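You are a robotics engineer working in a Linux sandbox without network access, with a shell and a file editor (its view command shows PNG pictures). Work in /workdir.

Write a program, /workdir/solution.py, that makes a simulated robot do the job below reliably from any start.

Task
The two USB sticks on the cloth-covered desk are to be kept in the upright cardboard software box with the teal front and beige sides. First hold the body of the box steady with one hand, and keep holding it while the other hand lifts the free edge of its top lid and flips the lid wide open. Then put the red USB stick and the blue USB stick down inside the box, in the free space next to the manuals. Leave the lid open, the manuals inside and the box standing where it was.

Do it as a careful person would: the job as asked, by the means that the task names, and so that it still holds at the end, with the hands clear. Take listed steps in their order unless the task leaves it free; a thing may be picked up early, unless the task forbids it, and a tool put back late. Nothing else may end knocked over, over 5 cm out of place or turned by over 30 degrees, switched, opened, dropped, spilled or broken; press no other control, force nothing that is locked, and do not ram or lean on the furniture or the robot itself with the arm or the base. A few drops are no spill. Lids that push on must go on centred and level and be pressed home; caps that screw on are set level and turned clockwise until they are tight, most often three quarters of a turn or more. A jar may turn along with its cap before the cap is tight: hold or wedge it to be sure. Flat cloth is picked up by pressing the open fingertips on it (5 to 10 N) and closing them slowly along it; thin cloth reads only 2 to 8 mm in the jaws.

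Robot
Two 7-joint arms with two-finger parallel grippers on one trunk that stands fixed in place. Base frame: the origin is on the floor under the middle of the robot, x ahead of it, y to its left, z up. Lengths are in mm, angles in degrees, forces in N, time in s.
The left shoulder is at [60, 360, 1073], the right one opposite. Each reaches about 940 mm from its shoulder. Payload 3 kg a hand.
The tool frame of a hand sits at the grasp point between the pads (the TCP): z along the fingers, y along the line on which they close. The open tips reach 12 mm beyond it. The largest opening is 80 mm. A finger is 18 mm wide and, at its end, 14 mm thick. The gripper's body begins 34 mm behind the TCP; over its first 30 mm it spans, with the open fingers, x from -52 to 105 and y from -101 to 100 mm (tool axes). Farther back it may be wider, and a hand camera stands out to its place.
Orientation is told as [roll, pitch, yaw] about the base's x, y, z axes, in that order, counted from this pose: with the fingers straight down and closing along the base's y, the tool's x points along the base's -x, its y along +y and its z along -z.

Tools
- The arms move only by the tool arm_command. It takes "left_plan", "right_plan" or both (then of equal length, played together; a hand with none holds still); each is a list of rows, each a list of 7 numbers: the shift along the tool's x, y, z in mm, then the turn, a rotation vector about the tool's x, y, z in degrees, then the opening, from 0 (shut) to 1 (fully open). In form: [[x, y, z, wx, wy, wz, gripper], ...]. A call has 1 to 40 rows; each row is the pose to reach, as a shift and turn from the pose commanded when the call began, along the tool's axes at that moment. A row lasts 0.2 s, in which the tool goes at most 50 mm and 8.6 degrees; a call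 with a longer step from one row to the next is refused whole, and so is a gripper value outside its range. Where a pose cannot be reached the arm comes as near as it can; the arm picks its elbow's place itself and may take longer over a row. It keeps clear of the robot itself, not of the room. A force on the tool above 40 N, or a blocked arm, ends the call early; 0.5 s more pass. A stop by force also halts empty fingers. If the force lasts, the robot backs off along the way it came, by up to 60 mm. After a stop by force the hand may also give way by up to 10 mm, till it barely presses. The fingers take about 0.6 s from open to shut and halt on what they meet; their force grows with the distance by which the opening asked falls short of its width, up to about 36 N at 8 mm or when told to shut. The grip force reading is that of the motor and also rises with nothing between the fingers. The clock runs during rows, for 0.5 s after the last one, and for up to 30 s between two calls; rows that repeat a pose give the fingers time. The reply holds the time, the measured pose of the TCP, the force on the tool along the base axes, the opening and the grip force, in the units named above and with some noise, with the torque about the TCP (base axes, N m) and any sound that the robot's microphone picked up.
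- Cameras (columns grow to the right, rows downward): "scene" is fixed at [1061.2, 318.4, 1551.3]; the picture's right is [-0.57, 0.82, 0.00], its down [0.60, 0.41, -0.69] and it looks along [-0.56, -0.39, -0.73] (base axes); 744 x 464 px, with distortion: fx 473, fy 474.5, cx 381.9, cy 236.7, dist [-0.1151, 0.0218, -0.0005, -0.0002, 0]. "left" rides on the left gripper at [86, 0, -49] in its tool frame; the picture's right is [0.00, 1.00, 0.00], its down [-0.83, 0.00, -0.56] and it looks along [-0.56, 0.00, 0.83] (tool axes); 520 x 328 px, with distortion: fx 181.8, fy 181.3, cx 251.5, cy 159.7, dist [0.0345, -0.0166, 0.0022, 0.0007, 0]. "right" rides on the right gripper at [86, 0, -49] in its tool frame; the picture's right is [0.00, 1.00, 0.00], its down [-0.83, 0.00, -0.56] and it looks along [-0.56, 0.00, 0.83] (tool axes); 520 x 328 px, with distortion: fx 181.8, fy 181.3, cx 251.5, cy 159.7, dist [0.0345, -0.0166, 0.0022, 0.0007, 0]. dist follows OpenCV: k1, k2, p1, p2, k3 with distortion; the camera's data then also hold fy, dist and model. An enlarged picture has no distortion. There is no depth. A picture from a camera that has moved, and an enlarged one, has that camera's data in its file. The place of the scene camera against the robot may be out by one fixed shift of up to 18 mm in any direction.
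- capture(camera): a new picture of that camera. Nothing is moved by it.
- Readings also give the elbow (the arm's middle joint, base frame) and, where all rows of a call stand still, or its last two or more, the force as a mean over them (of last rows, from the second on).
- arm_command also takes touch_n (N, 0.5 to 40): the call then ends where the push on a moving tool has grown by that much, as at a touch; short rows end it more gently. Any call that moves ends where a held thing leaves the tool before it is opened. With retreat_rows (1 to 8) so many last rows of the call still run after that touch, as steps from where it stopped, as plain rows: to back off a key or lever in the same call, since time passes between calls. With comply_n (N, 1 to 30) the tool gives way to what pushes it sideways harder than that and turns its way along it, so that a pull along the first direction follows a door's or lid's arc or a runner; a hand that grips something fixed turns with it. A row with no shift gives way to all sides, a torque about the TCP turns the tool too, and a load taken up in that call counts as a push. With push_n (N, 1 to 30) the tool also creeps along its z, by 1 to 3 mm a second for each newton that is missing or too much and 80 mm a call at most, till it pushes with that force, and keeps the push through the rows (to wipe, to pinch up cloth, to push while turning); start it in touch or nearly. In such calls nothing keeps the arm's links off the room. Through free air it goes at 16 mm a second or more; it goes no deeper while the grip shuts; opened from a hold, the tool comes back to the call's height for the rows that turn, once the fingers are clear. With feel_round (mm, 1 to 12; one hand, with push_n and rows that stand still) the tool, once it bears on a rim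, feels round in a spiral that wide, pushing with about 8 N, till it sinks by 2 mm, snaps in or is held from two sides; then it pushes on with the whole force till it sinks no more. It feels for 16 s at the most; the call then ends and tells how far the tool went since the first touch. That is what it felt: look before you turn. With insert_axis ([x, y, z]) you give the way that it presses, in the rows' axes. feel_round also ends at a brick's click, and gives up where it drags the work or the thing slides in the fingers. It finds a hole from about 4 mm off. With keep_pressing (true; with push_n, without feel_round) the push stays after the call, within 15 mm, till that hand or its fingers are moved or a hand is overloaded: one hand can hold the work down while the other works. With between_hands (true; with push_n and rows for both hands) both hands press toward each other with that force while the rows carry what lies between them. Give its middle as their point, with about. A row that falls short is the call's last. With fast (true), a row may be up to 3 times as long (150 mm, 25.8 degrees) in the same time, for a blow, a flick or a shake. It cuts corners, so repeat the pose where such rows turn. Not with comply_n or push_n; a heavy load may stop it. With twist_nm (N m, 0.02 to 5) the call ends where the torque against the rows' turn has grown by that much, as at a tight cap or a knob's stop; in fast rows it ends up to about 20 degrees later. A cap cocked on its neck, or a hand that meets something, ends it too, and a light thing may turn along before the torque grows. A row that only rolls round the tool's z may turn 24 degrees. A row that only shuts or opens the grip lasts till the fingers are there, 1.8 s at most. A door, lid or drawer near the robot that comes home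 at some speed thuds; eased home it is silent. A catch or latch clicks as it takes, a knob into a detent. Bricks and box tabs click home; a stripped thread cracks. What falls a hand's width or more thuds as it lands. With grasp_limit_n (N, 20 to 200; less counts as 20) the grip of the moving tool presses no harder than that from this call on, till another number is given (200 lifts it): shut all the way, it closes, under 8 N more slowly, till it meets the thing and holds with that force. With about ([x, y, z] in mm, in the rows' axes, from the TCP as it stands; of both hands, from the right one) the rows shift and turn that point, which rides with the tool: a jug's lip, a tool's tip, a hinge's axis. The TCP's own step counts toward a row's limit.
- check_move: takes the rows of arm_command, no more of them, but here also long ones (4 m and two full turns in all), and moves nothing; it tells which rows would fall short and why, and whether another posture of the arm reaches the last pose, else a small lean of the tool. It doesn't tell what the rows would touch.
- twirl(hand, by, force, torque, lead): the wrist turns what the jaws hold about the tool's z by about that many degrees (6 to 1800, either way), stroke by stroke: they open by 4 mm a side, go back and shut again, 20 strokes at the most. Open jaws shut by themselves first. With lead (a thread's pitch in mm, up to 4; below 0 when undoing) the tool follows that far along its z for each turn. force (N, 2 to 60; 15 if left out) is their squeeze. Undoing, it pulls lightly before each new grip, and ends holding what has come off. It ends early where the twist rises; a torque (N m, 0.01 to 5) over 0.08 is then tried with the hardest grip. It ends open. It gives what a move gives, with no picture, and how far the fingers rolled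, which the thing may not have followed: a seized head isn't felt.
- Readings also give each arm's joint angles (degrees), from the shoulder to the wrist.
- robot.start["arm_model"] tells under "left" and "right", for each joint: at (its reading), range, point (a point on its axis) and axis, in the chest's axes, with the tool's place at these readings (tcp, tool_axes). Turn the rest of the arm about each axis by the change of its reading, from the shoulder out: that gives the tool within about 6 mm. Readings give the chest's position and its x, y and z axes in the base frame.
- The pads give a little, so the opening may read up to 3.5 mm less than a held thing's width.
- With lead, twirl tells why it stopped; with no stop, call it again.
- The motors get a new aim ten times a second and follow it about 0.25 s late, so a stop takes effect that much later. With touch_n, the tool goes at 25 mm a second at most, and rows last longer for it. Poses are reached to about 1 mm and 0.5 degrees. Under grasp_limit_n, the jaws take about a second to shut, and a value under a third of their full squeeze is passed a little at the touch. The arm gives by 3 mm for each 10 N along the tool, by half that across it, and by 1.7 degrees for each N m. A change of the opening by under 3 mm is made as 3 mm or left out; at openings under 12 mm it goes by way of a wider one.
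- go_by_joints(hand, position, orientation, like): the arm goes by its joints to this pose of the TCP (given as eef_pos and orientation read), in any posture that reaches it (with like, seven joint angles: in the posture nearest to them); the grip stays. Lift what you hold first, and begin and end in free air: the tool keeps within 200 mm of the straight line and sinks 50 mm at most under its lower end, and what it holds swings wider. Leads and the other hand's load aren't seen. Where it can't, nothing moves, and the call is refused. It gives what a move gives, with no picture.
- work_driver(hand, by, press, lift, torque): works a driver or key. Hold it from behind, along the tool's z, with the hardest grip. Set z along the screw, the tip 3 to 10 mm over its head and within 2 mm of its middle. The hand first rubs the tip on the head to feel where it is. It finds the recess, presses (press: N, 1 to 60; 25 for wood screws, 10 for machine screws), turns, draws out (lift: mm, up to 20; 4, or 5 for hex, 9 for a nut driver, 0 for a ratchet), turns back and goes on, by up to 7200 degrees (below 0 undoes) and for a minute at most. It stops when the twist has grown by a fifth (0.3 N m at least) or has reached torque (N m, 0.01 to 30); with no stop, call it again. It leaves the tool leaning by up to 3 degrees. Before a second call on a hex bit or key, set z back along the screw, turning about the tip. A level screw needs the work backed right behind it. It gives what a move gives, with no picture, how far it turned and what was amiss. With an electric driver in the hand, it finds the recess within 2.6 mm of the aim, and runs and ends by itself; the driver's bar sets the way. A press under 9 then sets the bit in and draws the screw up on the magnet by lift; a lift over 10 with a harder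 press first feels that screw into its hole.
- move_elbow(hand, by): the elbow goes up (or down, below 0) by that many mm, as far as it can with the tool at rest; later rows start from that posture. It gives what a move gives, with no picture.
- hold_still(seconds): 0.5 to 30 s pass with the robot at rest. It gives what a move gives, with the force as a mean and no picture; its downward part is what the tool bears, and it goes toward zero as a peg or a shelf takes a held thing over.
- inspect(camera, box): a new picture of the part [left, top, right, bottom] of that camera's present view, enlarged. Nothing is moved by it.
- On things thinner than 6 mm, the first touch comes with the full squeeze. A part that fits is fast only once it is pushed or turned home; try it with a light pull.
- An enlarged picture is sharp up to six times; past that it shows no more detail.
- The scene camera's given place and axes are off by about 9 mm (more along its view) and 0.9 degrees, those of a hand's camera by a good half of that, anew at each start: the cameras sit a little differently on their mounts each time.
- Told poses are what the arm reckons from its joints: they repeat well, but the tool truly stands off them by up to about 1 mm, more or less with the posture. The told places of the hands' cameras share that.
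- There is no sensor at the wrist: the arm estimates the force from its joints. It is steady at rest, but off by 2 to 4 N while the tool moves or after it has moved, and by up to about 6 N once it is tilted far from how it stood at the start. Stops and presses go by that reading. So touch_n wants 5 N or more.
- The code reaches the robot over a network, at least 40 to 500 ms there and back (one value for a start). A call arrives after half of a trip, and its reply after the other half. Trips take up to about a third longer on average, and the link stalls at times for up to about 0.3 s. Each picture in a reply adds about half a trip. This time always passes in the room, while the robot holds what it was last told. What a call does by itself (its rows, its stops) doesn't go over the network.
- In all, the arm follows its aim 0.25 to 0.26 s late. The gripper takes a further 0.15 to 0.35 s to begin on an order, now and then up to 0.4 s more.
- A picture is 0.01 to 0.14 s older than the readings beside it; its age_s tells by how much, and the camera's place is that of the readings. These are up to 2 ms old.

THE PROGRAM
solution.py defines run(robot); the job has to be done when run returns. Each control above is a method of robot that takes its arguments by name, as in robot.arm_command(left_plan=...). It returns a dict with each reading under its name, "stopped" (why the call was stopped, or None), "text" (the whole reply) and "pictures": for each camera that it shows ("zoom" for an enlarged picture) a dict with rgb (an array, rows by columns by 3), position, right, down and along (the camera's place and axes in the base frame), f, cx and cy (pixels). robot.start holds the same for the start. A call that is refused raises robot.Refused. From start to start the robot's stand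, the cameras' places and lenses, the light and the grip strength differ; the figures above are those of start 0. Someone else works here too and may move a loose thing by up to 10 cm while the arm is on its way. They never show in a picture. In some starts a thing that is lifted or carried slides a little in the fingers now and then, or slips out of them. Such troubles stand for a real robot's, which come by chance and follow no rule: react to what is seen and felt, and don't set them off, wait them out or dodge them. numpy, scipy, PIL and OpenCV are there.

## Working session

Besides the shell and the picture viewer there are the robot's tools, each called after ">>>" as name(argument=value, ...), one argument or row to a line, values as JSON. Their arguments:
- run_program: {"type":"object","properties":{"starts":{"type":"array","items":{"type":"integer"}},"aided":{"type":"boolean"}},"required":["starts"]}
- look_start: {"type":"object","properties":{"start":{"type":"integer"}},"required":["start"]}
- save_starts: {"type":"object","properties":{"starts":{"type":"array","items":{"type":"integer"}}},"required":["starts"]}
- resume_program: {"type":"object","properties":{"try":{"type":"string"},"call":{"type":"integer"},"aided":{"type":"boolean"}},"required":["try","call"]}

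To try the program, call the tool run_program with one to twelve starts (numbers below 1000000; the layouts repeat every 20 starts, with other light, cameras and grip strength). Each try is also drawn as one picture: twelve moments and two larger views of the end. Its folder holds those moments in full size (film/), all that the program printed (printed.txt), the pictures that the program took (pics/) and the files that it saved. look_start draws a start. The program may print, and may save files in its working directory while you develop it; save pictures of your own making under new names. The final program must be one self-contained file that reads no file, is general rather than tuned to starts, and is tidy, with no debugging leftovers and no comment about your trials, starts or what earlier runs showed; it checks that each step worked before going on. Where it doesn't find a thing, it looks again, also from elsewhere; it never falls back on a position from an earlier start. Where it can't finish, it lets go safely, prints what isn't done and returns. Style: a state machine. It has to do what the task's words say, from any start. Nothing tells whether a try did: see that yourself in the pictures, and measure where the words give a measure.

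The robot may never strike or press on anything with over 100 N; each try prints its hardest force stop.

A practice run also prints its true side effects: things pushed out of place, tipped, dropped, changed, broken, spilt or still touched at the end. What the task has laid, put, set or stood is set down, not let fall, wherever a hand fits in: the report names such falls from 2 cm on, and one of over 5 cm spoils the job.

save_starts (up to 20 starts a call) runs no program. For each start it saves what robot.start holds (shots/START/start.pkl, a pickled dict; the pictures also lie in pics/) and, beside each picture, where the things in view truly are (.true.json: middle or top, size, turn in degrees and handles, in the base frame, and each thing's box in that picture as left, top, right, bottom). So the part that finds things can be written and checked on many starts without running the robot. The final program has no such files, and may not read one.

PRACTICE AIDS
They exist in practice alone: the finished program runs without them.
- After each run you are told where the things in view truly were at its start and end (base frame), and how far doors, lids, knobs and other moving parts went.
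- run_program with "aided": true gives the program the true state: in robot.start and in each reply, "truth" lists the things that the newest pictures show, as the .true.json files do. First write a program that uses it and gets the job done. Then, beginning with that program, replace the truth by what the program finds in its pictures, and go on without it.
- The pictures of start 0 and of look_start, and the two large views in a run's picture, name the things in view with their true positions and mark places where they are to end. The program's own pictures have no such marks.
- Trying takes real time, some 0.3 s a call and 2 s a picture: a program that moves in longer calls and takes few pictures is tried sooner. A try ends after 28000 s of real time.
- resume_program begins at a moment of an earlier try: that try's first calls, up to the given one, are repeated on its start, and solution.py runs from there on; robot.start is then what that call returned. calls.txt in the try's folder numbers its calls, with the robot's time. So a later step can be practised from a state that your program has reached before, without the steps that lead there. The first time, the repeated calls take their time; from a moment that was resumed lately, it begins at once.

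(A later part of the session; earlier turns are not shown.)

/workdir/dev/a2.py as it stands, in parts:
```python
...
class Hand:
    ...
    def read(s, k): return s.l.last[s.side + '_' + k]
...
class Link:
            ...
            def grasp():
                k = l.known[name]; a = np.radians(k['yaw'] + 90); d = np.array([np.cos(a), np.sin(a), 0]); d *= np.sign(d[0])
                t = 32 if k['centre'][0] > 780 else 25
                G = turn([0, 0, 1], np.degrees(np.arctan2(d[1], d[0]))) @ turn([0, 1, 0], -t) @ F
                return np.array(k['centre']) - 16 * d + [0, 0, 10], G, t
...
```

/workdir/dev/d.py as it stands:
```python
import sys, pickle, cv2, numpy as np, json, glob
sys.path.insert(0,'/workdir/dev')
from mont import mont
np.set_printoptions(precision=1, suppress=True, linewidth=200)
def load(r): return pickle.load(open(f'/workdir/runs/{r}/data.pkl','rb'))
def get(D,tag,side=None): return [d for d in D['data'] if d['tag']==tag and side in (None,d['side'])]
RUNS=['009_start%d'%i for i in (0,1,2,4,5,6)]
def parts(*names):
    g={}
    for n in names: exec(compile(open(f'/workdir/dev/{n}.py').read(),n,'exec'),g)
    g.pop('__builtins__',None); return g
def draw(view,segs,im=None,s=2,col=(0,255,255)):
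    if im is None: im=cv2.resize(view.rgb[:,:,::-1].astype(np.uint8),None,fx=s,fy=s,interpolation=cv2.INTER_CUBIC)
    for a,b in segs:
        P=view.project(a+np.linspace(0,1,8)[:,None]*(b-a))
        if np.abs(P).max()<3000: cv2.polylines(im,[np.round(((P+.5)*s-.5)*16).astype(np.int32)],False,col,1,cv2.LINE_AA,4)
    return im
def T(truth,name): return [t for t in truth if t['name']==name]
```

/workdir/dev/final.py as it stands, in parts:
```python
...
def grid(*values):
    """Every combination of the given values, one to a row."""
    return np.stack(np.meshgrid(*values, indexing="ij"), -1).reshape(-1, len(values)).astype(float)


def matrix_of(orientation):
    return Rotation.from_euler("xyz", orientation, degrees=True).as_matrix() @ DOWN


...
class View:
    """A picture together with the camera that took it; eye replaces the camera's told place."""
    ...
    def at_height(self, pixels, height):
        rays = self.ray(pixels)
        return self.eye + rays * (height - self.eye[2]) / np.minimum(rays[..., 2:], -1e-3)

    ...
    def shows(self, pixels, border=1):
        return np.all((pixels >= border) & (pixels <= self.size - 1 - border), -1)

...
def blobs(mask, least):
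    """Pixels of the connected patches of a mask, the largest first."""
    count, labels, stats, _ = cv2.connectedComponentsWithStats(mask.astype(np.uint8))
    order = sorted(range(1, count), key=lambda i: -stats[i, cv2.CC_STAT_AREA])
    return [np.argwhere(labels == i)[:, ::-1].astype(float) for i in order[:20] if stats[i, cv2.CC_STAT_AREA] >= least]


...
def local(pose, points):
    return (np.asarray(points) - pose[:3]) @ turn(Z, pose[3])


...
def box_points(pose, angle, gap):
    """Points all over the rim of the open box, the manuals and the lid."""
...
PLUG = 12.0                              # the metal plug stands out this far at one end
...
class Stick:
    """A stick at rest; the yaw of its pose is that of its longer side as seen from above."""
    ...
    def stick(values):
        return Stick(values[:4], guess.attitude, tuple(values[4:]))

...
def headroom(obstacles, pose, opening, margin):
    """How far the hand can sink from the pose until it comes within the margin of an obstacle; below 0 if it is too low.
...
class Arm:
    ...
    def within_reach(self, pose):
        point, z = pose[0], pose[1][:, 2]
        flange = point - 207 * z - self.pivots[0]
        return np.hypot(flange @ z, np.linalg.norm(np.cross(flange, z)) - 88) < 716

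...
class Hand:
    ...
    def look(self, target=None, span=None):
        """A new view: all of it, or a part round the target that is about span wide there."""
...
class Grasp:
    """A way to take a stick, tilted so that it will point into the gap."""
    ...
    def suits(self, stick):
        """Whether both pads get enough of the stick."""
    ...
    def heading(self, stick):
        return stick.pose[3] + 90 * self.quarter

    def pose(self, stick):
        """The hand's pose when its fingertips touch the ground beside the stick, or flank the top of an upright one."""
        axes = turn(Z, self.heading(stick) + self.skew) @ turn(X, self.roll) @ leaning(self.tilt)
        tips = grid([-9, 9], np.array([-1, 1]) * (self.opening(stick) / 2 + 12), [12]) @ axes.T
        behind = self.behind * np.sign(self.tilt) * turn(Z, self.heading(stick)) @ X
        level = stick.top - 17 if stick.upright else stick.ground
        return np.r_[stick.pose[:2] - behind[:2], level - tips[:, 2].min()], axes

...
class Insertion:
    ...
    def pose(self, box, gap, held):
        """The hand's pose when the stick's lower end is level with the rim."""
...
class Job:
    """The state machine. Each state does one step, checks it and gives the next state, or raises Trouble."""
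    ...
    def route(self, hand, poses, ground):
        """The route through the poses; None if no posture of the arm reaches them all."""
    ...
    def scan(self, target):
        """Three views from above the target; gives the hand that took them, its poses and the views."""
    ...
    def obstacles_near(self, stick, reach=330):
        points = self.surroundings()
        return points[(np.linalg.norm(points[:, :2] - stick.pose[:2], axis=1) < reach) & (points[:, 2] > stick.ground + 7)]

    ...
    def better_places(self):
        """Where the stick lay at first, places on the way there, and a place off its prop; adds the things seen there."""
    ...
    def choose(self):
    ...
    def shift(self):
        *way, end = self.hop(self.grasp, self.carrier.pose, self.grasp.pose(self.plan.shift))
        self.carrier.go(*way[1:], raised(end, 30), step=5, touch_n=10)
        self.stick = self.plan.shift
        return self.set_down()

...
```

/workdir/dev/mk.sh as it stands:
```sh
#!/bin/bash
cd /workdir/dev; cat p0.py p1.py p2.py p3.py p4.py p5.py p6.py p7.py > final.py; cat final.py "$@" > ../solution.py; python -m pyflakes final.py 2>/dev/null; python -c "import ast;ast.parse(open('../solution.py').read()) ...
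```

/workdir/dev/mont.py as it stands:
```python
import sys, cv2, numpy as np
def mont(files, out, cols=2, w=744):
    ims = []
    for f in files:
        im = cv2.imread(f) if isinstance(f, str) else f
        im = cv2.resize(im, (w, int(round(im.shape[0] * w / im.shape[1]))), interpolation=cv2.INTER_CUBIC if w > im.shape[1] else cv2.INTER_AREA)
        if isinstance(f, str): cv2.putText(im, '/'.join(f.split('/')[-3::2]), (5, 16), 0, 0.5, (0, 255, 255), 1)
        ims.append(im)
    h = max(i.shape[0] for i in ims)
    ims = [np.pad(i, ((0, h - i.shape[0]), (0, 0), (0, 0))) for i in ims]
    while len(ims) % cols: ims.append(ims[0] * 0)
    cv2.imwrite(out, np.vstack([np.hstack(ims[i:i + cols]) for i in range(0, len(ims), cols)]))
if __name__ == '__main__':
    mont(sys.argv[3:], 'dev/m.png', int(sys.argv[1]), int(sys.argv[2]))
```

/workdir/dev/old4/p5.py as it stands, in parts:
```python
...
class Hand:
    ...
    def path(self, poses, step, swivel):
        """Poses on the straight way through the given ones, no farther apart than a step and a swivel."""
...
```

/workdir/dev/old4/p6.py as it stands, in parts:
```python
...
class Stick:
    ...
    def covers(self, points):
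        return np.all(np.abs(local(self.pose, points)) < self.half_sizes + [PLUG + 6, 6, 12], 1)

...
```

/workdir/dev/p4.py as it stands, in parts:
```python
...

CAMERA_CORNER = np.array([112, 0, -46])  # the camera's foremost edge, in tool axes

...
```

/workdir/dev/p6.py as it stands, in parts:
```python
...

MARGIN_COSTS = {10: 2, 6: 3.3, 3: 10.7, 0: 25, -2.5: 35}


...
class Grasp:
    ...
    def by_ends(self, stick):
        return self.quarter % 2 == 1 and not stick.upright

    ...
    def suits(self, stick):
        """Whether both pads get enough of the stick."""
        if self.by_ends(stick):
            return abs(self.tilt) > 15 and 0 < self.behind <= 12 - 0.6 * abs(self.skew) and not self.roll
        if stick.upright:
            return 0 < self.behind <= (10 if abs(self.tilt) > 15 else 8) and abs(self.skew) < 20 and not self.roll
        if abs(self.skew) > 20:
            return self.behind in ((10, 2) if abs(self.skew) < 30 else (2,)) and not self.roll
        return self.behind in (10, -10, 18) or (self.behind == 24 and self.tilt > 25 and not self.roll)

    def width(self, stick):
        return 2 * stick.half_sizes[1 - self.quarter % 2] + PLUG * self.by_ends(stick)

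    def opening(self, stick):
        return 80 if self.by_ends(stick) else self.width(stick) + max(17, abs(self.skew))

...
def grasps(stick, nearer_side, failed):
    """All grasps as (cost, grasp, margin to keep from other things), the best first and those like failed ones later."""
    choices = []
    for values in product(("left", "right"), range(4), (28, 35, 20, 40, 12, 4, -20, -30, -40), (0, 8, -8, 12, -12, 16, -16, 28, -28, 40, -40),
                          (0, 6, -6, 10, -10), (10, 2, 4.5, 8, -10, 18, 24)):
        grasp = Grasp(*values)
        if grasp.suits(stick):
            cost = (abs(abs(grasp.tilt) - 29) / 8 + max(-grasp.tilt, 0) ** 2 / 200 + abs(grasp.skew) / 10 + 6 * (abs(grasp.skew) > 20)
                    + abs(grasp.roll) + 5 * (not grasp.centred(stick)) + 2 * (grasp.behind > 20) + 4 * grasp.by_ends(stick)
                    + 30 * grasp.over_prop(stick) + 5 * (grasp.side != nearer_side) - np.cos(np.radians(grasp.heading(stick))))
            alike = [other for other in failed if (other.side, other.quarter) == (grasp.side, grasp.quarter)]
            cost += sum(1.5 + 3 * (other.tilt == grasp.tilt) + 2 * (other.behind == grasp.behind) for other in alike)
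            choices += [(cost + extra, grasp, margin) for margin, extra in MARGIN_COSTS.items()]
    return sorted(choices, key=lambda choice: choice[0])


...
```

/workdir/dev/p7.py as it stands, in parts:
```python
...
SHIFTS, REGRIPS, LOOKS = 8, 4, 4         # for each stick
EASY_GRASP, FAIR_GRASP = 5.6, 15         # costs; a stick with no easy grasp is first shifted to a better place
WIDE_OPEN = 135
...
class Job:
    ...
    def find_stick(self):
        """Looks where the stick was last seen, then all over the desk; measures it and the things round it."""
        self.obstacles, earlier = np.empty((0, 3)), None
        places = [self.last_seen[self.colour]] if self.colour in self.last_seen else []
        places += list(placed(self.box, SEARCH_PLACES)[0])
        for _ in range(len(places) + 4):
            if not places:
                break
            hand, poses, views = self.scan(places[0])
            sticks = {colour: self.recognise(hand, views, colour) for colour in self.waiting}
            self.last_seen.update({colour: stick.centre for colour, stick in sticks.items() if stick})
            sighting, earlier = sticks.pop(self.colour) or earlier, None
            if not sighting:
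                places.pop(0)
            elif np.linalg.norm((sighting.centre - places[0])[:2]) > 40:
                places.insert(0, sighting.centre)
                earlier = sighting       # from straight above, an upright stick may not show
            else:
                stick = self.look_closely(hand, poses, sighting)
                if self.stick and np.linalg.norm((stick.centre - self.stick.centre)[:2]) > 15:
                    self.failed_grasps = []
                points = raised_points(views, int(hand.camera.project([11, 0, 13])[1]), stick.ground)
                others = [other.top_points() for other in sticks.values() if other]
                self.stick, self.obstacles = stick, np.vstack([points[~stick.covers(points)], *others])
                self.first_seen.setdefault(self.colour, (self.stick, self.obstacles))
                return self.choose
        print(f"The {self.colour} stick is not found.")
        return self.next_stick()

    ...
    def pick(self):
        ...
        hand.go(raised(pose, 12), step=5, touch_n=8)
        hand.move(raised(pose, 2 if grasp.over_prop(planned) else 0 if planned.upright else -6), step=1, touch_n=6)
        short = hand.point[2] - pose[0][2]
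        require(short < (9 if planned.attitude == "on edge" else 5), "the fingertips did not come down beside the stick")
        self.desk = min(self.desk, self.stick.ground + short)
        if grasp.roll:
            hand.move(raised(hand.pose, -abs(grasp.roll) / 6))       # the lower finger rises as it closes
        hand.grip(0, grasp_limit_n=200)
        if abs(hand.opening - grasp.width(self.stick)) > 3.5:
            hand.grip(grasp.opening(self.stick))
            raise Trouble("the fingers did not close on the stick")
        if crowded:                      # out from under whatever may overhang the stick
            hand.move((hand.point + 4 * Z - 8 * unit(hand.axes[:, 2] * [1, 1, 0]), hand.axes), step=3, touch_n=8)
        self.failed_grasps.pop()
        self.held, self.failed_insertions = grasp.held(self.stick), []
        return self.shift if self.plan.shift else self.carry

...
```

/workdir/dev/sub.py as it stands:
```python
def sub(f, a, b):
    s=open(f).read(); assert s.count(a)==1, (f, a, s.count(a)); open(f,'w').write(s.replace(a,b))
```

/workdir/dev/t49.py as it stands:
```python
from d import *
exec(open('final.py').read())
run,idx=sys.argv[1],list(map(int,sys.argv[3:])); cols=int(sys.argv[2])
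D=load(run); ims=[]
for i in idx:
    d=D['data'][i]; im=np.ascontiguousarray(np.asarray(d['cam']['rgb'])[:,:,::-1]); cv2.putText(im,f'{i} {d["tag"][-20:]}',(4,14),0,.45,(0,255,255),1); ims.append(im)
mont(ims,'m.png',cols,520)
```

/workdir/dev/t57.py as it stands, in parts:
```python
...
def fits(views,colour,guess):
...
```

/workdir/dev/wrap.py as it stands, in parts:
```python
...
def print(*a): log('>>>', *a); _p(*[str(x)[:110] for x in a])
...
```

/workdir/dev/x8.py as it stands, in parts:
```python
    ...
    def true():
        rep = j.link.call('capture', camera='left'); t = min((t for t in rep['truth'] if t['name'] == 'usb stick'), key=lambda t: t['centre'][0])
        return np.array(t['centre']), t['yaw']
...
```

>>> resume_program(
  try="032_start152",
  call=243,
  aided=true,
)

```text
start 152: the program crashed; ended at 534 s after 39 calls; force stops 0; side effects: none; picture: runs/034_start152/film.png
truly, at the start (base frame, mm): software box middle [650.0, -239.0, 868.0], turned 180.0 degrees; software box lid middle [650.0, -239.0, 937.0], turned to -0.0 degrees (shut 0.0, open 170.0); usb stick middle [815.0, 0.0, 755.0], turned -90.0 degrees; usb stick middle [575.0, 180.0, 755.0], turned -90.0 degrees; left mouse button middle [660.0, 74.0, 774.0], slid to -0.0 (shut 0.0, open 1.0); right mouse button middle [663.0, 44.0, 774.0], slid to -0.0 (shut 0.0, open 1.0); computer mouse middle [627.0, 55.0, 770.0], turned -84.0 degrees; mouse mat middle [613.0, 32.0, 751.0], turned -90.0 degrees; keypad enter key middle [645.0, 247.0, 759.0], slid to -0.0 (shut 0.0, open 2.0); handbook cover middle [661.0, -220.0, 799.0], turned to -0.0 degrees (shut 0.0, open 175.0); keypad plus key middle [673.0, 248.0, 762.0], slid to -0.0 (shut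 0.0, open 2.0); keypad minus key middle [692.0, 249.0, 764.0], slid to -0.0 (shut 0.0, open 2.0); keypad dot key middle [634.0, 265.0, 759.0], slid to -0.0 (shut 0.0, open 2.0); keypad star key middle [710.0, 250.0, 765.0], slid to -0.0 (shut 0.0, open 2.0); keypad three key middle [653.0, 266.0, 760.0], slid to -0.0 (shut 0.0, open 2.0); keypad six key middle [672.0, 267.0, 762.0], slid to -0.0 (shut 0.0, open 2.0)
truly, at the end (base frame, mm): software box middle [650.0, -239.0, 868.0], turned 180.0 degrees; software box lid middle [650.0, -296.0, 946.0], turned to 163.0 degrees (shut 0.0, open 170.0); usb stick middle [779.0, -87.0, 759.0], turned -137.0 degrees; usb stick middle [569.0, 177.0, 755.0], turned -90.0 degrees; keypad enter key middle [645.0, 247.0, 759.0], slid to -0.0 (shut 0.0, open 2.0); keypad dot key middle [634.0, 265.0, 759.0], slid to -0.0 (shut 0.0, open 2.0); keypad three key middle [653.0, 266.0, 760.0], slid to -0.0 (shut 0.0, open 2.0); computer mouse middle [627.0, 55.0, 770.0], turned -84.0 degrees; keypad plus key middle [673.0, 248.0, 762.0], slid to -0.0 (shut 0.0, open 2.0); left mouse button middle [660.0, 74.0, 774.0], slid to -0.0 (shut 0.0, open 1.0); keypad zero key middle [633.0, 293.0, 759.0], slid to -0.0 (shut 0.0, open 2.0); keypad two key middle [652.0, 285.0, 760.0], slid to -0.0 (shut 0.0, open 2.0); keypad six key middle [672.0, 267.0, 762.0], slid to -0.0 (shut 0.0, open 2.0); scroll wheel middle [664.0, 59.0, 775.0], turned to -0.0 degrees (shut 0.0, open 360.0); keypad minus key middle [692.0, 249.0, 764.0], slid to -0.0 (shut 0.0, open 2.0); keypad five key middle [671.0, 286.0, 762.0], slid to -0.0 (shut 0.0, open 2.0)
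truly, parts that move: software box lid turns from 0 (shut) to 170 (open) degrees: -0 at the start, -0 to 163 on the way, 163 at the end; left mouse button slides from 0 (shut) to 1 (open) mm: -0 at the start, -0 to -0 on the way, -0 at the end; right mouse button slides from 0 (shut) to 1 (open) mm: -0 at the start, -0 to -0 on the way, -0 at the end; keypad enter key slides from 0 (shut) to 2 (open) mm: -0 at the start, -0 to -0 on the way, -0 at the end; handbook cover turns from 0 (shut) to 175 (open) degrees: -0 at the start, -0 to -0 on the way, -0 at the end; keypad plus key slides from 0 (shut) to 2 (open) mm: -0 at the start, -0 to -0 on the way, -0 at the end; keypad minus key slides from 0 (shut) to 2 (open) mm: -0 at the start, -0 to -0 on the way, -0 at the end; keypad dot key slides from 0 (shut) to 2 (open) mm: -0 at the start, -0 to -0 on the way, -0 at the end
25 0 0 (0, -25, 0) 1.5 z 0.3 [-0.6, 2.1, 1.5] [-0.6, 2.3, 1.9] True moved [ 0. -6.  0.] -90.0
25 0 0 (0, 25, 0) 2.5 z 0.4 [-1.6, 3.3, 4.9] [-1.3, 3.5, 0.2] True moved [0. 5. 0.] -90.0
25 0 0 (20, 0, 0) 1.5 z 0.4 [0.4, 2.7, 1.0] [-1.8, 5.8, 3.6] True moved [ 3. -1.  0.] -89.0
25 0 0 (-20, 0, 0) 1.5 z 0.2 [-4.7, 5.7, 9.5] [4.4, 4.2, 5.5] False moved [-8.  1.  0.] -90.0
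10 0 0 (0, -25, 0) 1.5 z 0.5 [-3.2, 4.0, 7.1] [0.1, 0.2, 2.2] True moved [-1. -2.  0.] -90.0
Traceback (most recent call last):
  File "solution.py", line 1669, in run
    h.go(raised(p, 70)); h.go(raised(p, 12), touch_n=10)
    ~~~~^^^^^^^^^^^^^^^
  File "solution.py", line 838, in go
    self.confirm(poses[-1], self.move(*poses, **options))
    ~~~~~~~~~~~~^^^^^^^^^^^^^^^^^^^^^^^^^^^^^^^^^^^^^^^^^
  File "solution.py", line 835, in confirm
    require(there, f"the {self.side} hand fell short of its aim")
    ~~~~~~~^^^^^^^^^^^^^^^^^^^^^^^^^^^^^^^^^^^^^^^^^^^^^^^^^^^^^^
  File "solution.py", line 675, in require
    raise Trouble(otherwise)
<run_path>.Trouble: the left hand fell short of its aim
```

```bash
cd /workdir/dev && cat > t64.py <<'E'
from d import *
import os
exec(open('final.py').read())
def mouse_points(views, ground):
    """Points all over the mouse, which shows too few details to match: it is a pale oval on a dark mat."""
    for view in views:
        pale = view.soft.min(-1)
        solid = cv2.morphologyEx(np.uint8(pale > 0.5 * np.percentile(pale, 80)), cv2.MORPH_OPEN, cv2.getStructuringElement(cv2.MORPH_ELLIPSE, (13, 13)))
        for blob in blobs(solid, 400):
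            points = view.at_height(blob, ground + 14)
            spread, axes = np.linalg.eigh(np.cov(points[:, :2].T))
            sizes = 4 * np.sqrt(spread)
            if 45 < sizes[0] < 85 and 90 < sizes[1] < 140 and view.shows(blob).all():
                yield points.mean(0), sizes, len(blob) / cv2.contourArea(cv2.convexHull(np.float32(blob)))
good=bad=miss=0
for r in sorted(os.listdir('../runs')):
    if int(r[:3])<24 or int(r[:3])>32 or not os.path.exists(f'../runs/{r}/data.pkl'): continue
    D=load(r); n=int(r.split('start')[1])%20
    m=np.array([677,55]) if n in (0,3,6,9) else np.array([627,5]) if n in (1,4,7,10) else np.array([627,55])
    data=D['data']; line=[]
    for i,d in enumerate(data):
        if d['tag']!='obstacles' or d['stick'][2]>775: continue
        scans=[e for e in data[:i] if e['tag']=='find_stick.scan.look.call' or e['tag'].startswith('find_stick.scan')][-3:]
        views=[View(e['cam'],np.array(e['read'][e['side']+'_eef_pos'])+matrix_of(e['read'][e['side']+'_orientation'])@D['mount'][e['side']]) for e in scans]
        out=list(mouse_points(views,d['stick'][2]-5)); ok=[o for o in out if np.linalg.norm(o[0][:2]-m)<30]
        near=np.linalg.norm(d['stick'][:2]-m)<110
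        for o in out:
            if np.linalg.norm(o[0][:2]-m)>=30: print('  false',r,i,o, d['stick']); bad+=1
        if near: line.append((i,len(ok),*([(ok[0][0][:2]-m).round().tolist(),ok[0][1].round().tolist(),round(ok[0][2],2)] if ok else [])))
    if line: print(r,line)
E
python t64.py
```

```text
  false 024_start105 49 (array([478. ,  93.8, 769.1]), array([ 56.8, 128.9]), 0.8020532563362207) [643.1 -89.  760.1  15.4]
  false 024_start105 59 (array([473.4, 100.3, 760.2]), array([ 60.5, 137.2]), 0.8228571428571428) [629.5 -97.3 751.2   6.9]
024_start105 [(279, 3, [6.0, 1.0], [66.0, 120.0], 1.02)]
025_start112 [(56, 3, [1.0, 1.0], [64.0, 120.0], 1.02), (102, 3, [1.0, 1.0], [65.0, 119.0], 1.02), (113, 3, [0.0, 1.0], [67.0, 120.0], 1.02), (124, 3, [0.0, 1.0], [66.0, 120.0], 1.02)]
  false 025_start113 97 (array([ 726.7, -320.9,  766.5]), array([ 60., 114.]), 0.9838822704975473) [805.7  -0.4 757.5   6.9]
  false 025_start113 108 (array([ 725.4, -330.6,  762.7]), array([62.8, 94.5]), 1.0057424118129614) [783.7  -3.2 753.7  27.3]
025_start113 [(138, 3, [0.0, 3.0], [64.0, 118.0], 1.02), (188, 3, [2.0, 3.0], [62.0, 121.0], 1.01), (199, 3, [3.0, 3.0], [61.0, 117.0], 1.01), (210, 3, [2.0, 3.0], [61.0, 117.0], 1.02), (221, 3, [1.0, 4.0], [62.0, 121.0], 1.01), (287, 3, [3.0, 3.0], [64.0, 120.0], 1.02), (297, 3, [1.0, 1.0], [69.0, 121.0], 1.02), (320, 3, [3.0, 2.0], [61.0, 116.0], 1.02), (331, 3, [2.0, 3.0], [63.0, 120.0], 1.02)]
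  false 025_start114 41 (array([ 333.6, -135.5,  767.8]), array([ 50.6, 130.2]), 0.8853868194842407) [706.3 -51.  758.8 -54.1]
  false 025_start116 51 (array([441.9,  88.7, 761.4]), array([ 51. , 103.9]), 0.886047804335742) [811.8  -4.6 752.4 -17.1]
  false 025_start116 80 (array([ 425.8, -128.7,  769.2]), array([64.1, 90.1]), 0.998320738874895) [742.9 -58.1 760.2  35.7]
  false 025_start116 91 (array([447.2,  85.1, 766.3]), array([ 46.7, 100.8]), 0.895906432748538) [804.3  -0.9 757.3   0.5]
025_start116 [(129, 3, [11.0, 4.0], [63.0, 119.0], 1.02)]
  false 026_start123 24 (array([494.3,  89.8, 764.8]), array([ 72.7, 118.9]), 0.923755513547574) [857.7  -0.2 755.8  -0.1]
  false 026_start126 40 (array([314.3, 177.1, 764.6]), array([ 51.2, 105.6]), 0.9023820644558618) [618.9 178.8 755.6   0.3]
  false 026_start127 24 (array([ 725.6, -374.7,  762.6]), array([ 49.5, 121.5]), 0.9669211195928753) [807.1 -49.8 753.6   0.2]
  false 027_start133 207 (array([ 277.7, -153. ,  767.4]), array([ 70.2, 109. ]), 0.9654343252179141) [ 527.4 -185.   758.4    0.7]
  false 027_start133 207 (array([ 278.7, -208. ,  767.4]), array([ 84.4, 114. ]), 0.9394639556377079) [ 527.4 -185.   758.4    0.7]
028_start132 [(150, 3, [4.0, 1.0], [63.0, 119.0], 1.02), (160, 3, [4.0, 2.0], [63.0, 118.0], 1.02)]
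  false 028_start134 24 (array([445.5,  83.3, 762.2]), array([ 61.7, 115.1]), 0.8923904688700999) [808.4   0.2 753.2   0.3]
  false 028_start134 24 (array([454.6,  39. , 762.2]), array([55.9, 91.6]), 0.862331575864089) [808.4   0.2 753.2   0.3]
028_start136 [(98, 3, [5.0, 4.0], [59.0, 114.0], 1.0), (110, 3, [5.0, 4.0], [59.0, 114.0], 1.0)]
  false 029_start134 24 (array([446.1,  83.8, 763.6]), array([ 62.3, 106.2]), 0.9047224523612262) [808.7   0.3 754.6   0.3]
  false 029_start134 24 (array([453.7,  40.7, 763.6]), array([53.3, 92.7]), 0.8539057841383423) [808.7   0.3 754.6   0.3]
  false 029_start138 75 (array([261.3, 283.4, 764.3]), array([ 50.3, 112.9]), 0.9219047619047619) [549.4 247.  755.3   3.5]
  false 030_start140 69 (array([ 331. , -118.5,  768.7]), array([ 54.5, 119.4]), 0.9410029498525073) [669.1 -30.3 759.7 -71.2]
  false 030_start140 80 (array([ 345.1, -102.2,  775.8]), array([ 56.5, 122.5]), 0.9378607809847198) [708.  -24.7 766.8  -1.7]
030_start140 [(69, 3, [5.0, 1.0], [64.0, 119.0], 1.02), (80, 3, [5.0, 0.0], [63.0, 117.0], 1.02)]
  false 030_start141 24 (array([445.7,  17.6, 763.5]), array([ 59.9, 104.9]), 0.8084677419354839) [807.4 -50.5 754.5   0.1]
030_start143 [(86, 3, [2.0, -1.0], [64.0, 120.0], 1.02)]
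  false 030_start144 74 (array([282.1, 301.8, 764.9]), array([46.6, 98.2]), 1.0018214936247722) [567.9 132.  755.9  -0.9]
  false 032_start151 81 (array([346.6, -72. , 776.6]), array([ 53.5, 136.9]), 0.9760097175827513) [675.6 -28.4 767.6   9.3]
  false 032_start151 93 (array([301.8, -62.3, 767.8]), array([ 46. , 106.2]), 1.00336376741951) [631.9  -0.1 758.8  45.9]
  false 032_start151 93 (array([ 311.3, -110.9,  767.8]), array([ 69.3, 120.8]), 0.9971941638608305) [631.9  -0.1 758.8  45.9]
  false 032_start151 181 (array([301.1, 157. , 762.5]), array([ 65.5, 138.2]), 0.9057562076749436) [566.5 178.6 753.5  -6. ]
032_start151 [(81, 3, [5.0, -3.0], [62.0, 118.0], 1.02), (93, 3, [3.0, -1.0], [64.0, 120.0], 1.02), (132, 3, [-10.0, 19.0], [67.0, 122.0], 1.02), (143, 3, [-10.0, 20.0], [66.0, 120.0], 1.02), (152, 3, [-10.0, 20.0], [66.0, 121.0], 1.02), (162, 3, [-10.0, 20.0], [66.0, 120.0], 1.02), (171, 3, [-10.0, 20.0], [66.0, 121.0], 1.02)]
  false 032_start152 96 (array([403.7, -83.7, 766.2]), array([ 47. , 102.9]), 0.9397066811515481) [714.6 -64.4 757.2  42.4]
032_start152 [(262, 3, [2.0, 1.0], [66.0, 120.0], 1.02), (279, 3, [3.0, 1.0], [64.0, 119.0], 1.02)]
```

```bash
cd /workdir/dev && cat t61.py | head -40; python - <<'E'
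import json
for t in json.load(open('/workdir/shots/2/pics/000_scene.true.json')) if True else []:
    try:
        if t['name'] in ('computer mouse','handbook','handbook cover','course book','mouse mat','usb stick'): print({k:v for k,v in t.items() if k!='box'})
    except Exception as e: print(e, t); break
E
python - <<'E'
from sub import sub
sub('p4.py','''CAMERA_CORNER =''','''def mouse_points(views, ground):
    """Points all over the mouse, which has too few details to match: a pale oval on a dark mat in every view."""
    ovals = []
    for view in views:
        pale = view.soft.min(-1)
        solid = cv2.morphologyEx(np.uint8(pale > 0.5 * np.percentile(pale, 80)), cv2.MORPH_OPEN,
                                 cv2.getStructuringElement(cv2.MORPH_ELLIPSE, (13, 13)))
        patches = [view.at_height(blob, ground + 14)[:, :2] for blob in blobs(solid, 400)]
        ovals.append([p for p in patches if np.allclose(4 * np.linalg.eigvalsh(np.cov(p.T)) ** 0.5, (65, 118), atol=20)])
    for patches in product(*ovals):
        if np.ptp([patch.mean(0) for patch in patches], axis=0).max() < 15:
            points = np.unique(np.round(patches[0] / 4), axis=0) * 4
            points = points[np.all([KDTree(patch).query(points)[0] < 1.5 for patch in patches], 0)]
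            offsets = points - points.mean(0)
            outward = np.sum(offsets @ np.linalg.inv(4 * np.cov(offsets.T)) * offsets, 1)
            return np.c_[points, ground + 14 + 24 * np.sqrt(np.maximum(1 - outward, 0))]
    return np.empty((0, 3))


CAMERA_CORNER =''')
sub('p7.py','''                self.stick, self.obstacles = stick, np.vstack([points[~stick.covers(points)], *others])
''','''                mouse = mouse_points(views, min(self.desk, stick.ground))
                self.stick, self.obstacles = stick, np.vstack([points[~stick.covers(points)], mouse, *others])
''')
sub('p6.py','''            return abs(self.tilt) > 15 and 0 < self.behind <= 12 - 0.6 * abs(self.skew) and not self.roll
''','''            most = np.interp(abs(self.skew), [0, 12, 28, 40], [12, 5, 5, 0])
            return abs(self.tilt) > 15 and 0 < self.behind <= most and not self.roll
''')
sub('p6.py','''    for values in product(("left", "right"), range(4), (28, 35, 20, 40, 12, 4, -20, -30, -40), (0, 8, -8, 12, -12, 16, -16, 28, -28, 40, -40),
                          (0, 6, -6, 10, -10), (10, 2, 4.5, 8, -10, 18, 24)):
''','''    for values in product(("left", "right"), range(4), TILTS, SKEWS, ROLLS, BEHINDS):
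''')
sub('p6.py','''MARGIN_COSTS = {10: 2, 6: 3.3, 3: 10.7, 0: 25, -2.5: 35}
''','''TILTS = (28, 35, 20, 40, 12, 4, -20, -30, -40)
SKEWS = (0, 8, -8, 12, -12, 16, -16, 22, -22, 28, -28, 40, -40)
ROLLS = (0, 6, -6, 10, -10)
BEHINDS = (10, 2, 4.5, 8, -10, 18, 24)
MARGIN_COSTS = {10: 0, 6: 1.3, 3: 8.7, 0: 23, -2.5: 33}
''')
sub('p6.py','''(cost + extra, grasp, margin)''','''(cost + extra * (1 + len(failed)), grasp, margin)''')
sub('p6.py','''EASY_GRASP, FAIR_GRASP = 5.6, 15 ''','''EASY_GRASP, FAIR_GRASP = 3.6, 13 ''')
sub('p6.py','''    def opening(self, stick):''','''    def fits(self, stick, opening):
        """Whether fingers that have closed to this opening hold the stick."""
        return -3.5 - PLUG * self.by_ends(stick) < opening - self.width(stick) < 3.5

    def opening(self, stick):''')
sub('p7.py','''        if abs(hand.opening - grasp.width(self.stick)) > 3.5:''','''        if not grasp.fits(self.stick, hand.opening):''')
E
./mk.sh
```

```text
from t16 import *
box=eval(sys.argv[1]); yaws=eval(sys.argv[2])
j=job(15,box); home=Stick(j.box+[159,239,-182,0],'flat'); j.first_seen['red']=(home,j.obstacles); obs=j.obstacles
_p=print
def print(*a,**k): pass
for yaw in yaws:
  _p('yaw',yaw)
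  for dx in (90,60,30,0,-30,-60,-90):
    row=''
    for dy in (90,60,30,0,-30,-60,-90):
        s=Stick(home.pose+[dx,dy,0,yaw],'flat'); l=local(j.box,s.top_points())
        if np.hypot(dx,dy)>101 or np.any((l[:,0]<112)&(l[:,1]<138)): row+='          '; continue
        j.stick=s; j.obstacles=obs; j.tries.clear(); j.choose(); p=j.plan
        row+='%-10s'%('   --' if not p else '%s%d%s%d%s'%(p.grasp.side[0],p.grasp.quarter,'>' if p.shift else ' ',p.grasp.tilt,'r' if p.grasp.roll else ''))
    _p('%4d'%(home.pose[0]+dx),row,flush=True)
string indices must be integers, not 'str' time_s
1603 final.pyTraceback (most recent call last):
  File "<stdin>", line 42, in <module>
  File "/workdir/dev/sub.py", line 2, in sub
    s=open(f).read(); assert s.count(a)==1, (f, a, s.count(a)); open(f,'w').write(s.replace(a,b))
                             ^^^^^^^^^^^^^
AssertionError: ('p6.py', 'EASY_GRASP, FAIR_GRASP = 5.6, 15 ', 0)
```

```bash
cd /workdir/dev && python - <<'E'
from sub import sub
sub('p7.py','''EASY_GRASP, FAIR_GRASP = 5.6, 15 ''','''EASY_GRASP, FAIR_GRASP = 3.6, 13 ''')
sub('p6.py','''    def opening(self, stick):''','''    def fits(self, stick, opening):
        """Whether fingers that have closed to this opening hold the stick."""
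        return -3.5 - PLUG * self.by_ends(stick) < opening - self.width(stick) < 3.5

    def opening(self, stick):''')
sub('p7.py','''        if abs(hand.opening - grasp.width(self.stick)) > 3.5:''','''        if not grasp.fits(self.stick, hand.opening):''')
import json
J=json.load(open('/workdir/shots/2/pics/000_scene.true.json')); print(J.keys())
for k,v in J.items():
    if isinstance(v,list):
        for t in v:
            if isinstance(t,dict) and t.get('name') in ('computer mouse','handbook','handbook cover','course book','mouse mat','usb stick'): print({k:v for k,v in t.items() if k!='box'})
E
./mk.sh; cat t16.py | head -30
```

```text
dict_keys(['time_s', 'things'])
{'name': 'usb stick', 'centre': [815.0, 0.0, 755.0], 'size': [19.0, 10.0, 54.0], 'yaw': -90.0, 'tilt': 90, 'foot_top_z': [750.0, 760.0]}
{'name': 'usb stick', 'centre': [575.0, 180.0, 755.0], 'size': [19.0, 10.0, 54.0], 'yaw': -90.0, 'tilt': 90, 'foot_top_z': [750.0, 760.0]}
1607 final.py
from d import *
import time
exec(open('/workdir/dev/final.py').read())
class Fake:
    class Refused(Exception): pass
def job(i=0,box=(700,-239,937,0)):
    r=Fake(); r.start=pickle.load(open(f'/workdir/shots/{i}/start.pkl','rb')); j=Job(r)
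    j.box=np.array(box,float); j.lid=163; j.gap=-17.7; j.link.readings=dict(r.start)
    j.link.readings.update({'left_eef_pos':[box[0]+60,box[1]+280,997],'left_joint angles':[12.4,43,21.5,79.3,-38.3,42.6,-129.6],'right_eef_pos':[520,-560,1200],'right_joint angles':[43.6,-22.4,-56.7,111.0,-18.7,82.3,-188.4]})
    b=j.box[:3]
    books=grid(np.arange(-87,108,6.5),np.arange(-96.5,135,6.6),[-137])+b
    m=grid(np.arange(-55,56,5),np.arange(-30,31,5)); h=1-(m[:,0]/58)**2-(m[:,1]/32)**2; mouse=np.c_[m,-187+36*np.sqrt(np.maximum(h,0))][h>.1]+b+[-23,294,0]
    keys=grid(np.arange(-20,150,8),np.arange(479,700,8),[-167])+b
    j.obstacles=np.vstack([books,mouse,keys]); return j
if __name__=='__main__':
  for box in ((700,-239,937,0),(650,-289,937,0)):
    j=job(0,box)
    for off in ((159,239,-182,0),(-81,419,-182,0)):
        j.stick=Stick(j.box+off,False); t=time.time(); g,(above,q)=j.plan_grasp(); print(g,above[0],q,'%.1f'%(time.time()-t))
        j.link.readings['left_joint angles']=q
        ins,(a2,q2)=j.plan_insertion(j.left,g,g.held(j.stick)); print('  ',ins,a2[0],q2,[p[0]-j.box[:3] for p in j.insertion_poses(ins,g,g.held(j.stick))])
        for x in np.linspace(0,1,7): p,A,_,_=j.left.arm.forward(q+x*(q2-q)); print('        ',p-j.box[:3],round(headroom(box_points(j.box,163,-17.7),(p,A),19,30)),end='')
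        print()
```

```bash
cd /workdir/dev && cat > t65.py <<'E'
from d import *
import os,time
which=sys.argv[1]
exec(open('old9/final.py' if which=='old' else 'final.py').read())
_p=print
def print(*a,**k): pass
class Fake:
    class Refused(Exception): pass
out={}
for r in sorted(os.listdir('../runs')):
    if not 25<=int(r[:3])<=32 or not os.path.exists(f'../runs/{r}/data.pkl'): continue
    D=load(r); data=D['data']; first={}; seen=[]
    for i,d in enumerate(data):
        if d['tag']!='obstacles': continue
        scans=[e for e in data[:i] if e['tag'].startswith('find_stick.scan')][-3:]
        colour=scans[-1]['colour']; s=Stick(d['stick'],d['attitude']); pts=d['points']
        if which=='new':
            views=[View(e['cam'],np.array(e['read'][e['side']+'_eef_pos'])+matrix_of(e['read'][e['side']+'_orientation'])@D['mount'][e['side']]) for e in scans]
            pts=np.r_[pts,mouse_points(views,min(750,s.ground))]
        first.setdefault(colour,(s,pts))
        if any(np.abs(d['stick']-o)[[0,1,3]].max()<4 for o in seen): continue
        seen.append(d['stick'])
        f=Fake(); f.start=D['start']; j=Job(f); j.link.readings=data[i-1]['read']; j.box=d['box']; j.lid=163; j.gap=-17.7; j.desk=750.
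        j.waiting=[colour]; j.first_seen=first; j.stick=s; j.obstacles=pts
        t=time.process_time(); j.choose(); p=j.plan
        out[r,i]=(s.pose.round().tolist(),s.attitude,p and (*vars(p.grasp).values(),p.shift and p.shift.pose.round().tolist()),round(time.process_time()-t,1))
pickle.dump(out,open(f'plans_{which}.pkl','wb'))
E
export OMP_NUM_THREADS=1 OPENBLAS_NUM_THREADS=1; (python t65.py old & python t65.py new; wait) && python - <<'E'
import pickle
a,b=(pickle.load(open(f'/workdir/dev/plans_{w}.pkl','rb')) for w in ('old','new'))
print(len(a), sum(v[3] for v in a.values()), sum(v[3] for v in b.values()), 'none', sum(v[2] is None for v in a.values()), sum(v[2] is None for v in b.values()))
for k in a:
    if a[k][2]!=b[k][2] or b[k][2] is None: print(k[0][:3],k[0][9:],k[1],*a[k][:2],'|',a[k][2],'->',b[k][2],b[k][3])
E
```

```text
190 216.8 260.1 none 1 1
025 112 41 [693.0, -56.0, 758.0, 56.0] flat | ('left', 2, 28, 0, 0, 10, None) -> ('left', 2, 28, 12, 0, 10, None) 0.4
025 113 53 [721.0, -16.0, 761.0, 7.0] on edge | ('left', 3, 28, 8, 0, 2, [807.0, 1.0, 756.0, -0.0]) -> ('left', 3, 35, 0, 0, 2, [807.0, 1.0, 756.0, -0.0]) 1.3
025 113 138 [538.0, 85.0, 761.0, 37.0] on edge | ('left', 0, 28, 0, 0, 10, None) -> ('left', 0, 28, -8, 0, 10, None) 0.3
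025 113 331 [620.0, -49.0, 759.0, 89.0] flat | ('left', 2, 28, 0, 0, 10, None) -> ('left', 2, 12, 0, 0, 10, None) 0.4
025 113 342 [589.0, -61.0, 759.0, -48.0] flat | ('left', 0, 28, 0, 0, 10, None) -> ('left', 0, 28, -12, 0, 10, None) 0.3
025 116 129 [627.0, -37.0, 758.0, -78.0] flat | ('left', 0, 28, 0, 0, 10, None) -> ('left', 0, 12, 8, 0, 10, None) 0.5
027 132 128 [675.0, -197.0, 806.0, -13.0] on edge | None -> None 21.9
028 132 150 [598.0, -8.0, 759.0, -46.0] flat | ('left', 0, 28, 0, 0, 10, None) -> ('left', 2, 28, -8, 0, 10, None) 0.4
030 140 69 [669.0, -30.0, 760.0, -71.0] flat | ('left', 0, 28, 0, 0, 10, None) -> ('left', 0, 12, 8, 0, 10, None) 0.4
030 141 48 [766.0, -54.0, 755.0, 24.0] flat | ('left', 0, 28, 16, 0, 10, None) -> ('left', 0, 20, 8, 0, 10, None) 0.4
030 144 36 [723.0, -51.0, 761.0, 25.0] on edge | ('right', 0, 4, 16, 0, 10, [808.0, -48.0, 758.0, -1.0]) -> ('right', 0, 12, 16, 0, 10, [808.0, -48.0, 758.0, -1.0]) 3.1
030 144 58 [754.0, -57.0, 755.0, 89.0] flat | ('left', 2, 28, 0, 0, 10, None) -> ('left', 2, 28, 8, 0, 10, None) 0.3
032 151 93 [632.0, -0.0, 759.0, 46.0] on edge | ('left', 0, 28, 16, 0, 10, None) -> ('left', 0, 28, 16, 0, 18, [810.0, -2.0, 760.0, 0.0]) 2.7
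032 151 143 [580.0, 113.0, 760.0, 32.0] flat | ('left', 0, 28, 0, 0, 10, None) -> ('left', 3, 28, -8, 0, 2, [570.0, 178.0, 755.0, 0.0]) 0.7
032 152 279 [623.0, -54.0, 761.0, 90.0] flat | ('left', 2, 28, 0, 0, 10, None) -> ('left', 2, 20, 0, 0, 10, None) 0.3
```

```bash
cd /workdir/dev && cat > t66.py <<'E'
from d import *
exec(open('final.py').read())
class Fake:
    class Refused(Exception): pass
def setup(r,i):
    D=load(r); data=D['data']; first={}
    for k,d in enumerate(data[:i+1]):
        if d['tag']=='obstacles': colour=data[k-1]['colour']; first.setdefault(colour,(Stick(d['stick'],d['attitude']),d['points']))
    f=Fake(); f.start=D['start']; j=Job(f); j.link.readings=data[i-1]['read']; j.box=d['box']; j.lid=163; j.gap=-17.7; j.desk=750.
    j.waiting=[colour]; j.first_seen=first; j.stick=Stick(d['stick'],d['attitude']); j.obstacles=d['points']; return j
if __name__=='__main__':
    for i in (113,123,133):
        j=setup('032_start152',i)
        for n in range(4):
            j.choose(); p=j.plan
            if not p: break
            g=p.grasp; pose=g.pose(j.stick); books=grid(np.arange(555,766,2),np.arange(-140,-103,2),[800])
            print(i,n,g,p.shift and p.shift.pose,'true margin',max([m for m in range(-12,12) if headroom(books,pose,g.opening(j.stick),m)>0],default=None)); j.failed_grasps.append(g)
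    j=setup('027_start132',128); s=j.stick; print(s,j.box); obs=j.obstacles_near(s)
    near=obs[np.linalg.norm(obs[:,:2]-s.pose[:2],axis=1)<60]; l=local(j.box,near); print(np.percentile(l[l[:,2]<-10][:,1],[50,90,99,100]))
    for sk in (0,8,12,-8,-12):
      for tilt in (28,40):
        for b in (2,4.5,8):
          for q in (1,3):
            g=Grasp('left',q,tilt,sk,0,b)
            if g.suits(s) and np.sin(np.radians(g.heading(s)))<0: print(g,[round(headroom(obs,g.pose(s),80,m)) for m in (3,0,-2.5)],round(headroom(box_points(j.box,163,-17.7),g.pose(s),80,0)))
E
python t66.py; python t49.py 027_start132 3 123 125 127
```

```text
113 0 Grasp(side='left', quarter=3, tilt=35, skew=-12, roll=0, behind=4.5) [791.3 -26.7 754.9   7. ] true margin None
113 1 Grasp(side='left', quarter=3, tilt=40, skew=-12, roll=0, behind=4.5) [791.3 -26.7 754.9   7. ] true margin -5
113 2 Grasp(side='left', quarter=3, tilt=35, skew=-12, roll=0, behind=4.5) [791.3 -26.7 754.9   7. ] true margin None
113 3 Grasp(side='left', quarter=3, tilt=40, skew=-12, roll=0, behind=4.5) [791.3 -26.7 754.9   7. ] true margin -5
123 0 Grasp(side='left', quarter=3, tilt=35, skew=-12, roll=0, behind=4.5) [791.3 -26.8 754.9   7. ] true margin -5
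123 1 Grasp(side='left', quarter=3, tilt=40, skew=-12, roll=0, behind=4.5) [791.3 -26.8 754.9   7. ] true margin -5
123 2 Grasp(side='left', quarter=3, tilt=35, skew=-12, roll=0, behind=4.5) [791.3 -26.8 754.9   7. ] true margin -5
123 3 Grasp(side='left', quarter=3, tilt=40, skew=-12, roll=0, behind=4.5) [791.3 -26.8 754.9   7. ] true margin -5
133 0 Grasp(side='left', quarter=3, tilt=35, skew=-12, roll=0, behind=4.5) [791.4 -26.7 754.9   7. ] true margin None
133 1 Grasp(side='left', quarter=3, tilt=40, skew=-12, roll=0, behind=4.5) [791.4 -26.7 754.9   7. ] true margin -5
133 2 Grasp(side='left', quarter=3, tilt=35, skew=-12, roll=0, behind=4.5) [791.4 -26.7 754.9   7. ] true margin None
133 3 Grasp(side='left', quarter=3, tilt=40, skew=-12, roll=0, behind=4.5) [791.4 -26.7 754.9   7. ] true margin -5
Stick(pose=array([ 674.7, -196.7,  806.4,  -12.7]), attitude='on edge', lean=(0, 0)) [ 649.  -236.5  939.    -0.3]
[ 2.8 50.8 53.8 53.8]
Grasp(side='left', quarter=3, tilt=28, skew=0, roll=0, behind=2) [-142, -139, -136] -139
Grasp(side='left', quarter=3, tilt=28, skew=0, roll=0, behind=4.5) [-141, -138, -135] -138
Grasp(side='left', quarter=3, tilt=28, skew=0, roll=0, behind=8) [-139, -136, -133] -136
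Grasp(side='left', quarter=3, tilt=40, skew=0, roll=0, behind=2) [-144, -140, -137] -140
Grasp(side='left', quarter=3, tilt=40, skew=0, roll=0, behind=4.5) [-142, -138, -134] -138
Grasp(side='left', quarter=3, tilt=40, skew=0, roll=0, behind=8) [-139, -135, -132] -135
Grasp(side='left', quarter=3, tilt=28, skew=8, roll=0, behind=2) [-139, -136, -133] -136
Grasp(side='left', quarter=3, tilt=28, skew=8, roll=0, behind=4.5) [-138, -134, -52] -134
Grasp(side='left', quarter=3, tilt=40, skew=8, roll=0, behind=2) [-138, -135, -131] -135
Grasp(side='left', quarter=3, tilt=40, skew=8, roll=0, behind=4.5) [-136, -132, -42] -132
Grasp(side='left', quarter=3, tilt=28, skew=12, roll=0, behind=2) [-137, -134, -53] -134
Grasp(side='left', quarter=3, tilt=28, skew=12, roll=0, behind=4.5) [-136, -52, -52] -52
Grasp(side='left', quarter=3, tilt=40, skew=12, roll=0, behind=2) [-136, -132, -41] -132
Grasp(side='left', quarter=3, tilt=40, skew=12, roll=0, behind=4.5) [-134, -41, -41] -41
Grasp(side='left', quarter=3, tilt=28, skew=-8, roll=0, behind=2) [-146, -141, -137] -141
Grasp(side='left', quarter=3, tilt=28, skew=-8, roll=0, behind=4.5) [-144, -141, -138] -141
Grasp(side='left', quarter=3, tilt=40, skew=-8, roll=0, behind=2) [-145, -141, -138] -141
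Grasp(side='left', quarter=3, tilt=40, skew=-8, roll=0, behind=4.5) [-146, -142, -137] -142
Grasp(side='left', quarter=3, tilt=28, skew=-12, roll=0, behind=2) [-146, -142, -138] -142
Grasp(side='left', quarter=3, tilt=28, skew=-12, roll=0, behind=4.5) [-146, -142, -137] -142
Grasp(side='left', quarter=3, tilt=40, skew=-12, roll=0, behind=2) [-144, -140, -137] -140
Grasp(side='left', quarter=3, tilt=40, skew=-12, roll=0, behind=4.5) [-146, -142, -138] -142
```

View /workdir/dev/m.png

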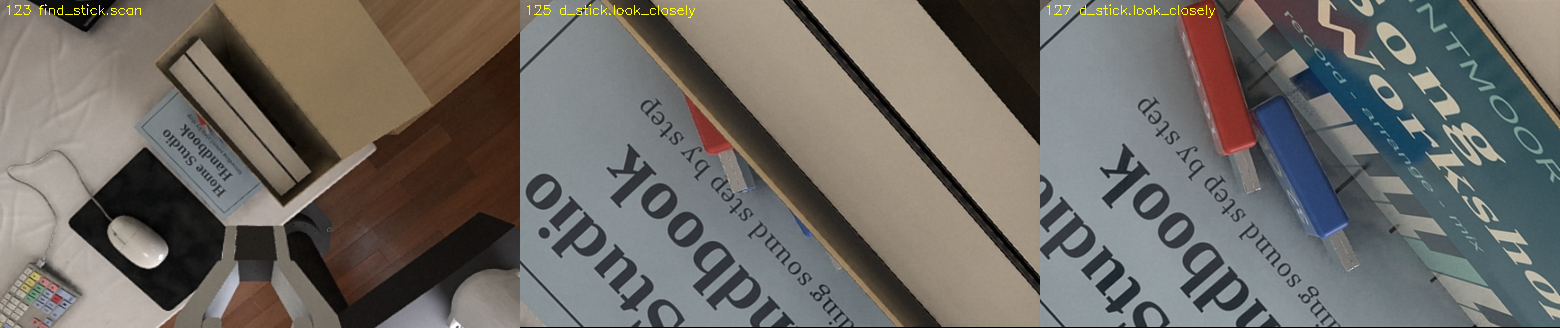

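```bash
cd /workdir/dev && cat > t67.py <<'E'
from t66 import *
j=setup('032_start152',113); s=j.stick; places=j.better_places(); obs=j.obstacles_near(s)
books=grid(np.arange(555,766,2),np.arange(-140,-103,2),[800])
print([p.pose for p in places])
for sk in (-12,-16,-22,-28):
  for tilt in (20,28,35,40):
    for b in (4.5,):
        g=Grasp('left',3,tilt,sk,0,b); pose=g.pose(s)
        print(sk,tilt,b,g.suits(s),'reach',j.left.arm.within_reach(pose),[j.left.arm.within_reach(g.pose(p)) for p in places],'margin',max([m for m in range(-12,12) if headroom(obs,pose,80,m)>0],default=None),'true',max([m for m in range(-12,12) if headroom(books,pose,80,m)>0],default=None), 'route', j.route(j.left,[pose],s.ground) is not None)
E
python t67.py | sed 's/np.True_/T/g; s/np.False_/F/g'
```

```text
[array([808.6,   0.1, 754.9,  -0.2]), array([791.3, -26.7, 754.9,   7. ]), array([774. , -53.5, 754.9,  14.2]), array([808.6,   0.1, 754.9,  23.7])]
-12 20 4.5 True reach True [F, F, T, T] margin None true None route False
-12 28 4.5 True reach True [F, F, T, T] margin None true None route True
-12 35 4.5 True reach True [F, T, T, T] margin -2 true None route True
-12 40 4.5 True reach True [F, T, T, T] margin -2 true -5 route True
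-16 20 4.5 True reach True [F, F, T, T] margin None true None route False
-16 28 4.5 True reach True [F, F, T, T] margin 1 true -2 route True
-16 35 4.5 True reach True [F, F, T, T] margin 1 true -2 route True
-16 40 4.5 True reach True [F, F, T, T] margin 0 true -2 route True
-22 20 4.5 True reach True [F, F, F, F] margin 6 true 3 route True
-22 28 4.5 True reach True [F, F, F, T] margin 5 true 2 route True
-22 35 4.5 True reach True [F, F, T, T] margin 4 true 1 route True
-22 40 4.5 True reach True [F, F, T, T] margin 4 true 1 route True
-28 20 4.5 True reach True [F, F, F, F] margin 8 true 6 route True
-28 28 4.5 True reach True [F, F, F, F] margin 8 true 5 route True
-28 35 4.5 True reach True [F, F, F, F] margin 8 true 5 route True
-28 40 4.5 True reach True [F, F, F, F] margin 7 true 4 route True
```

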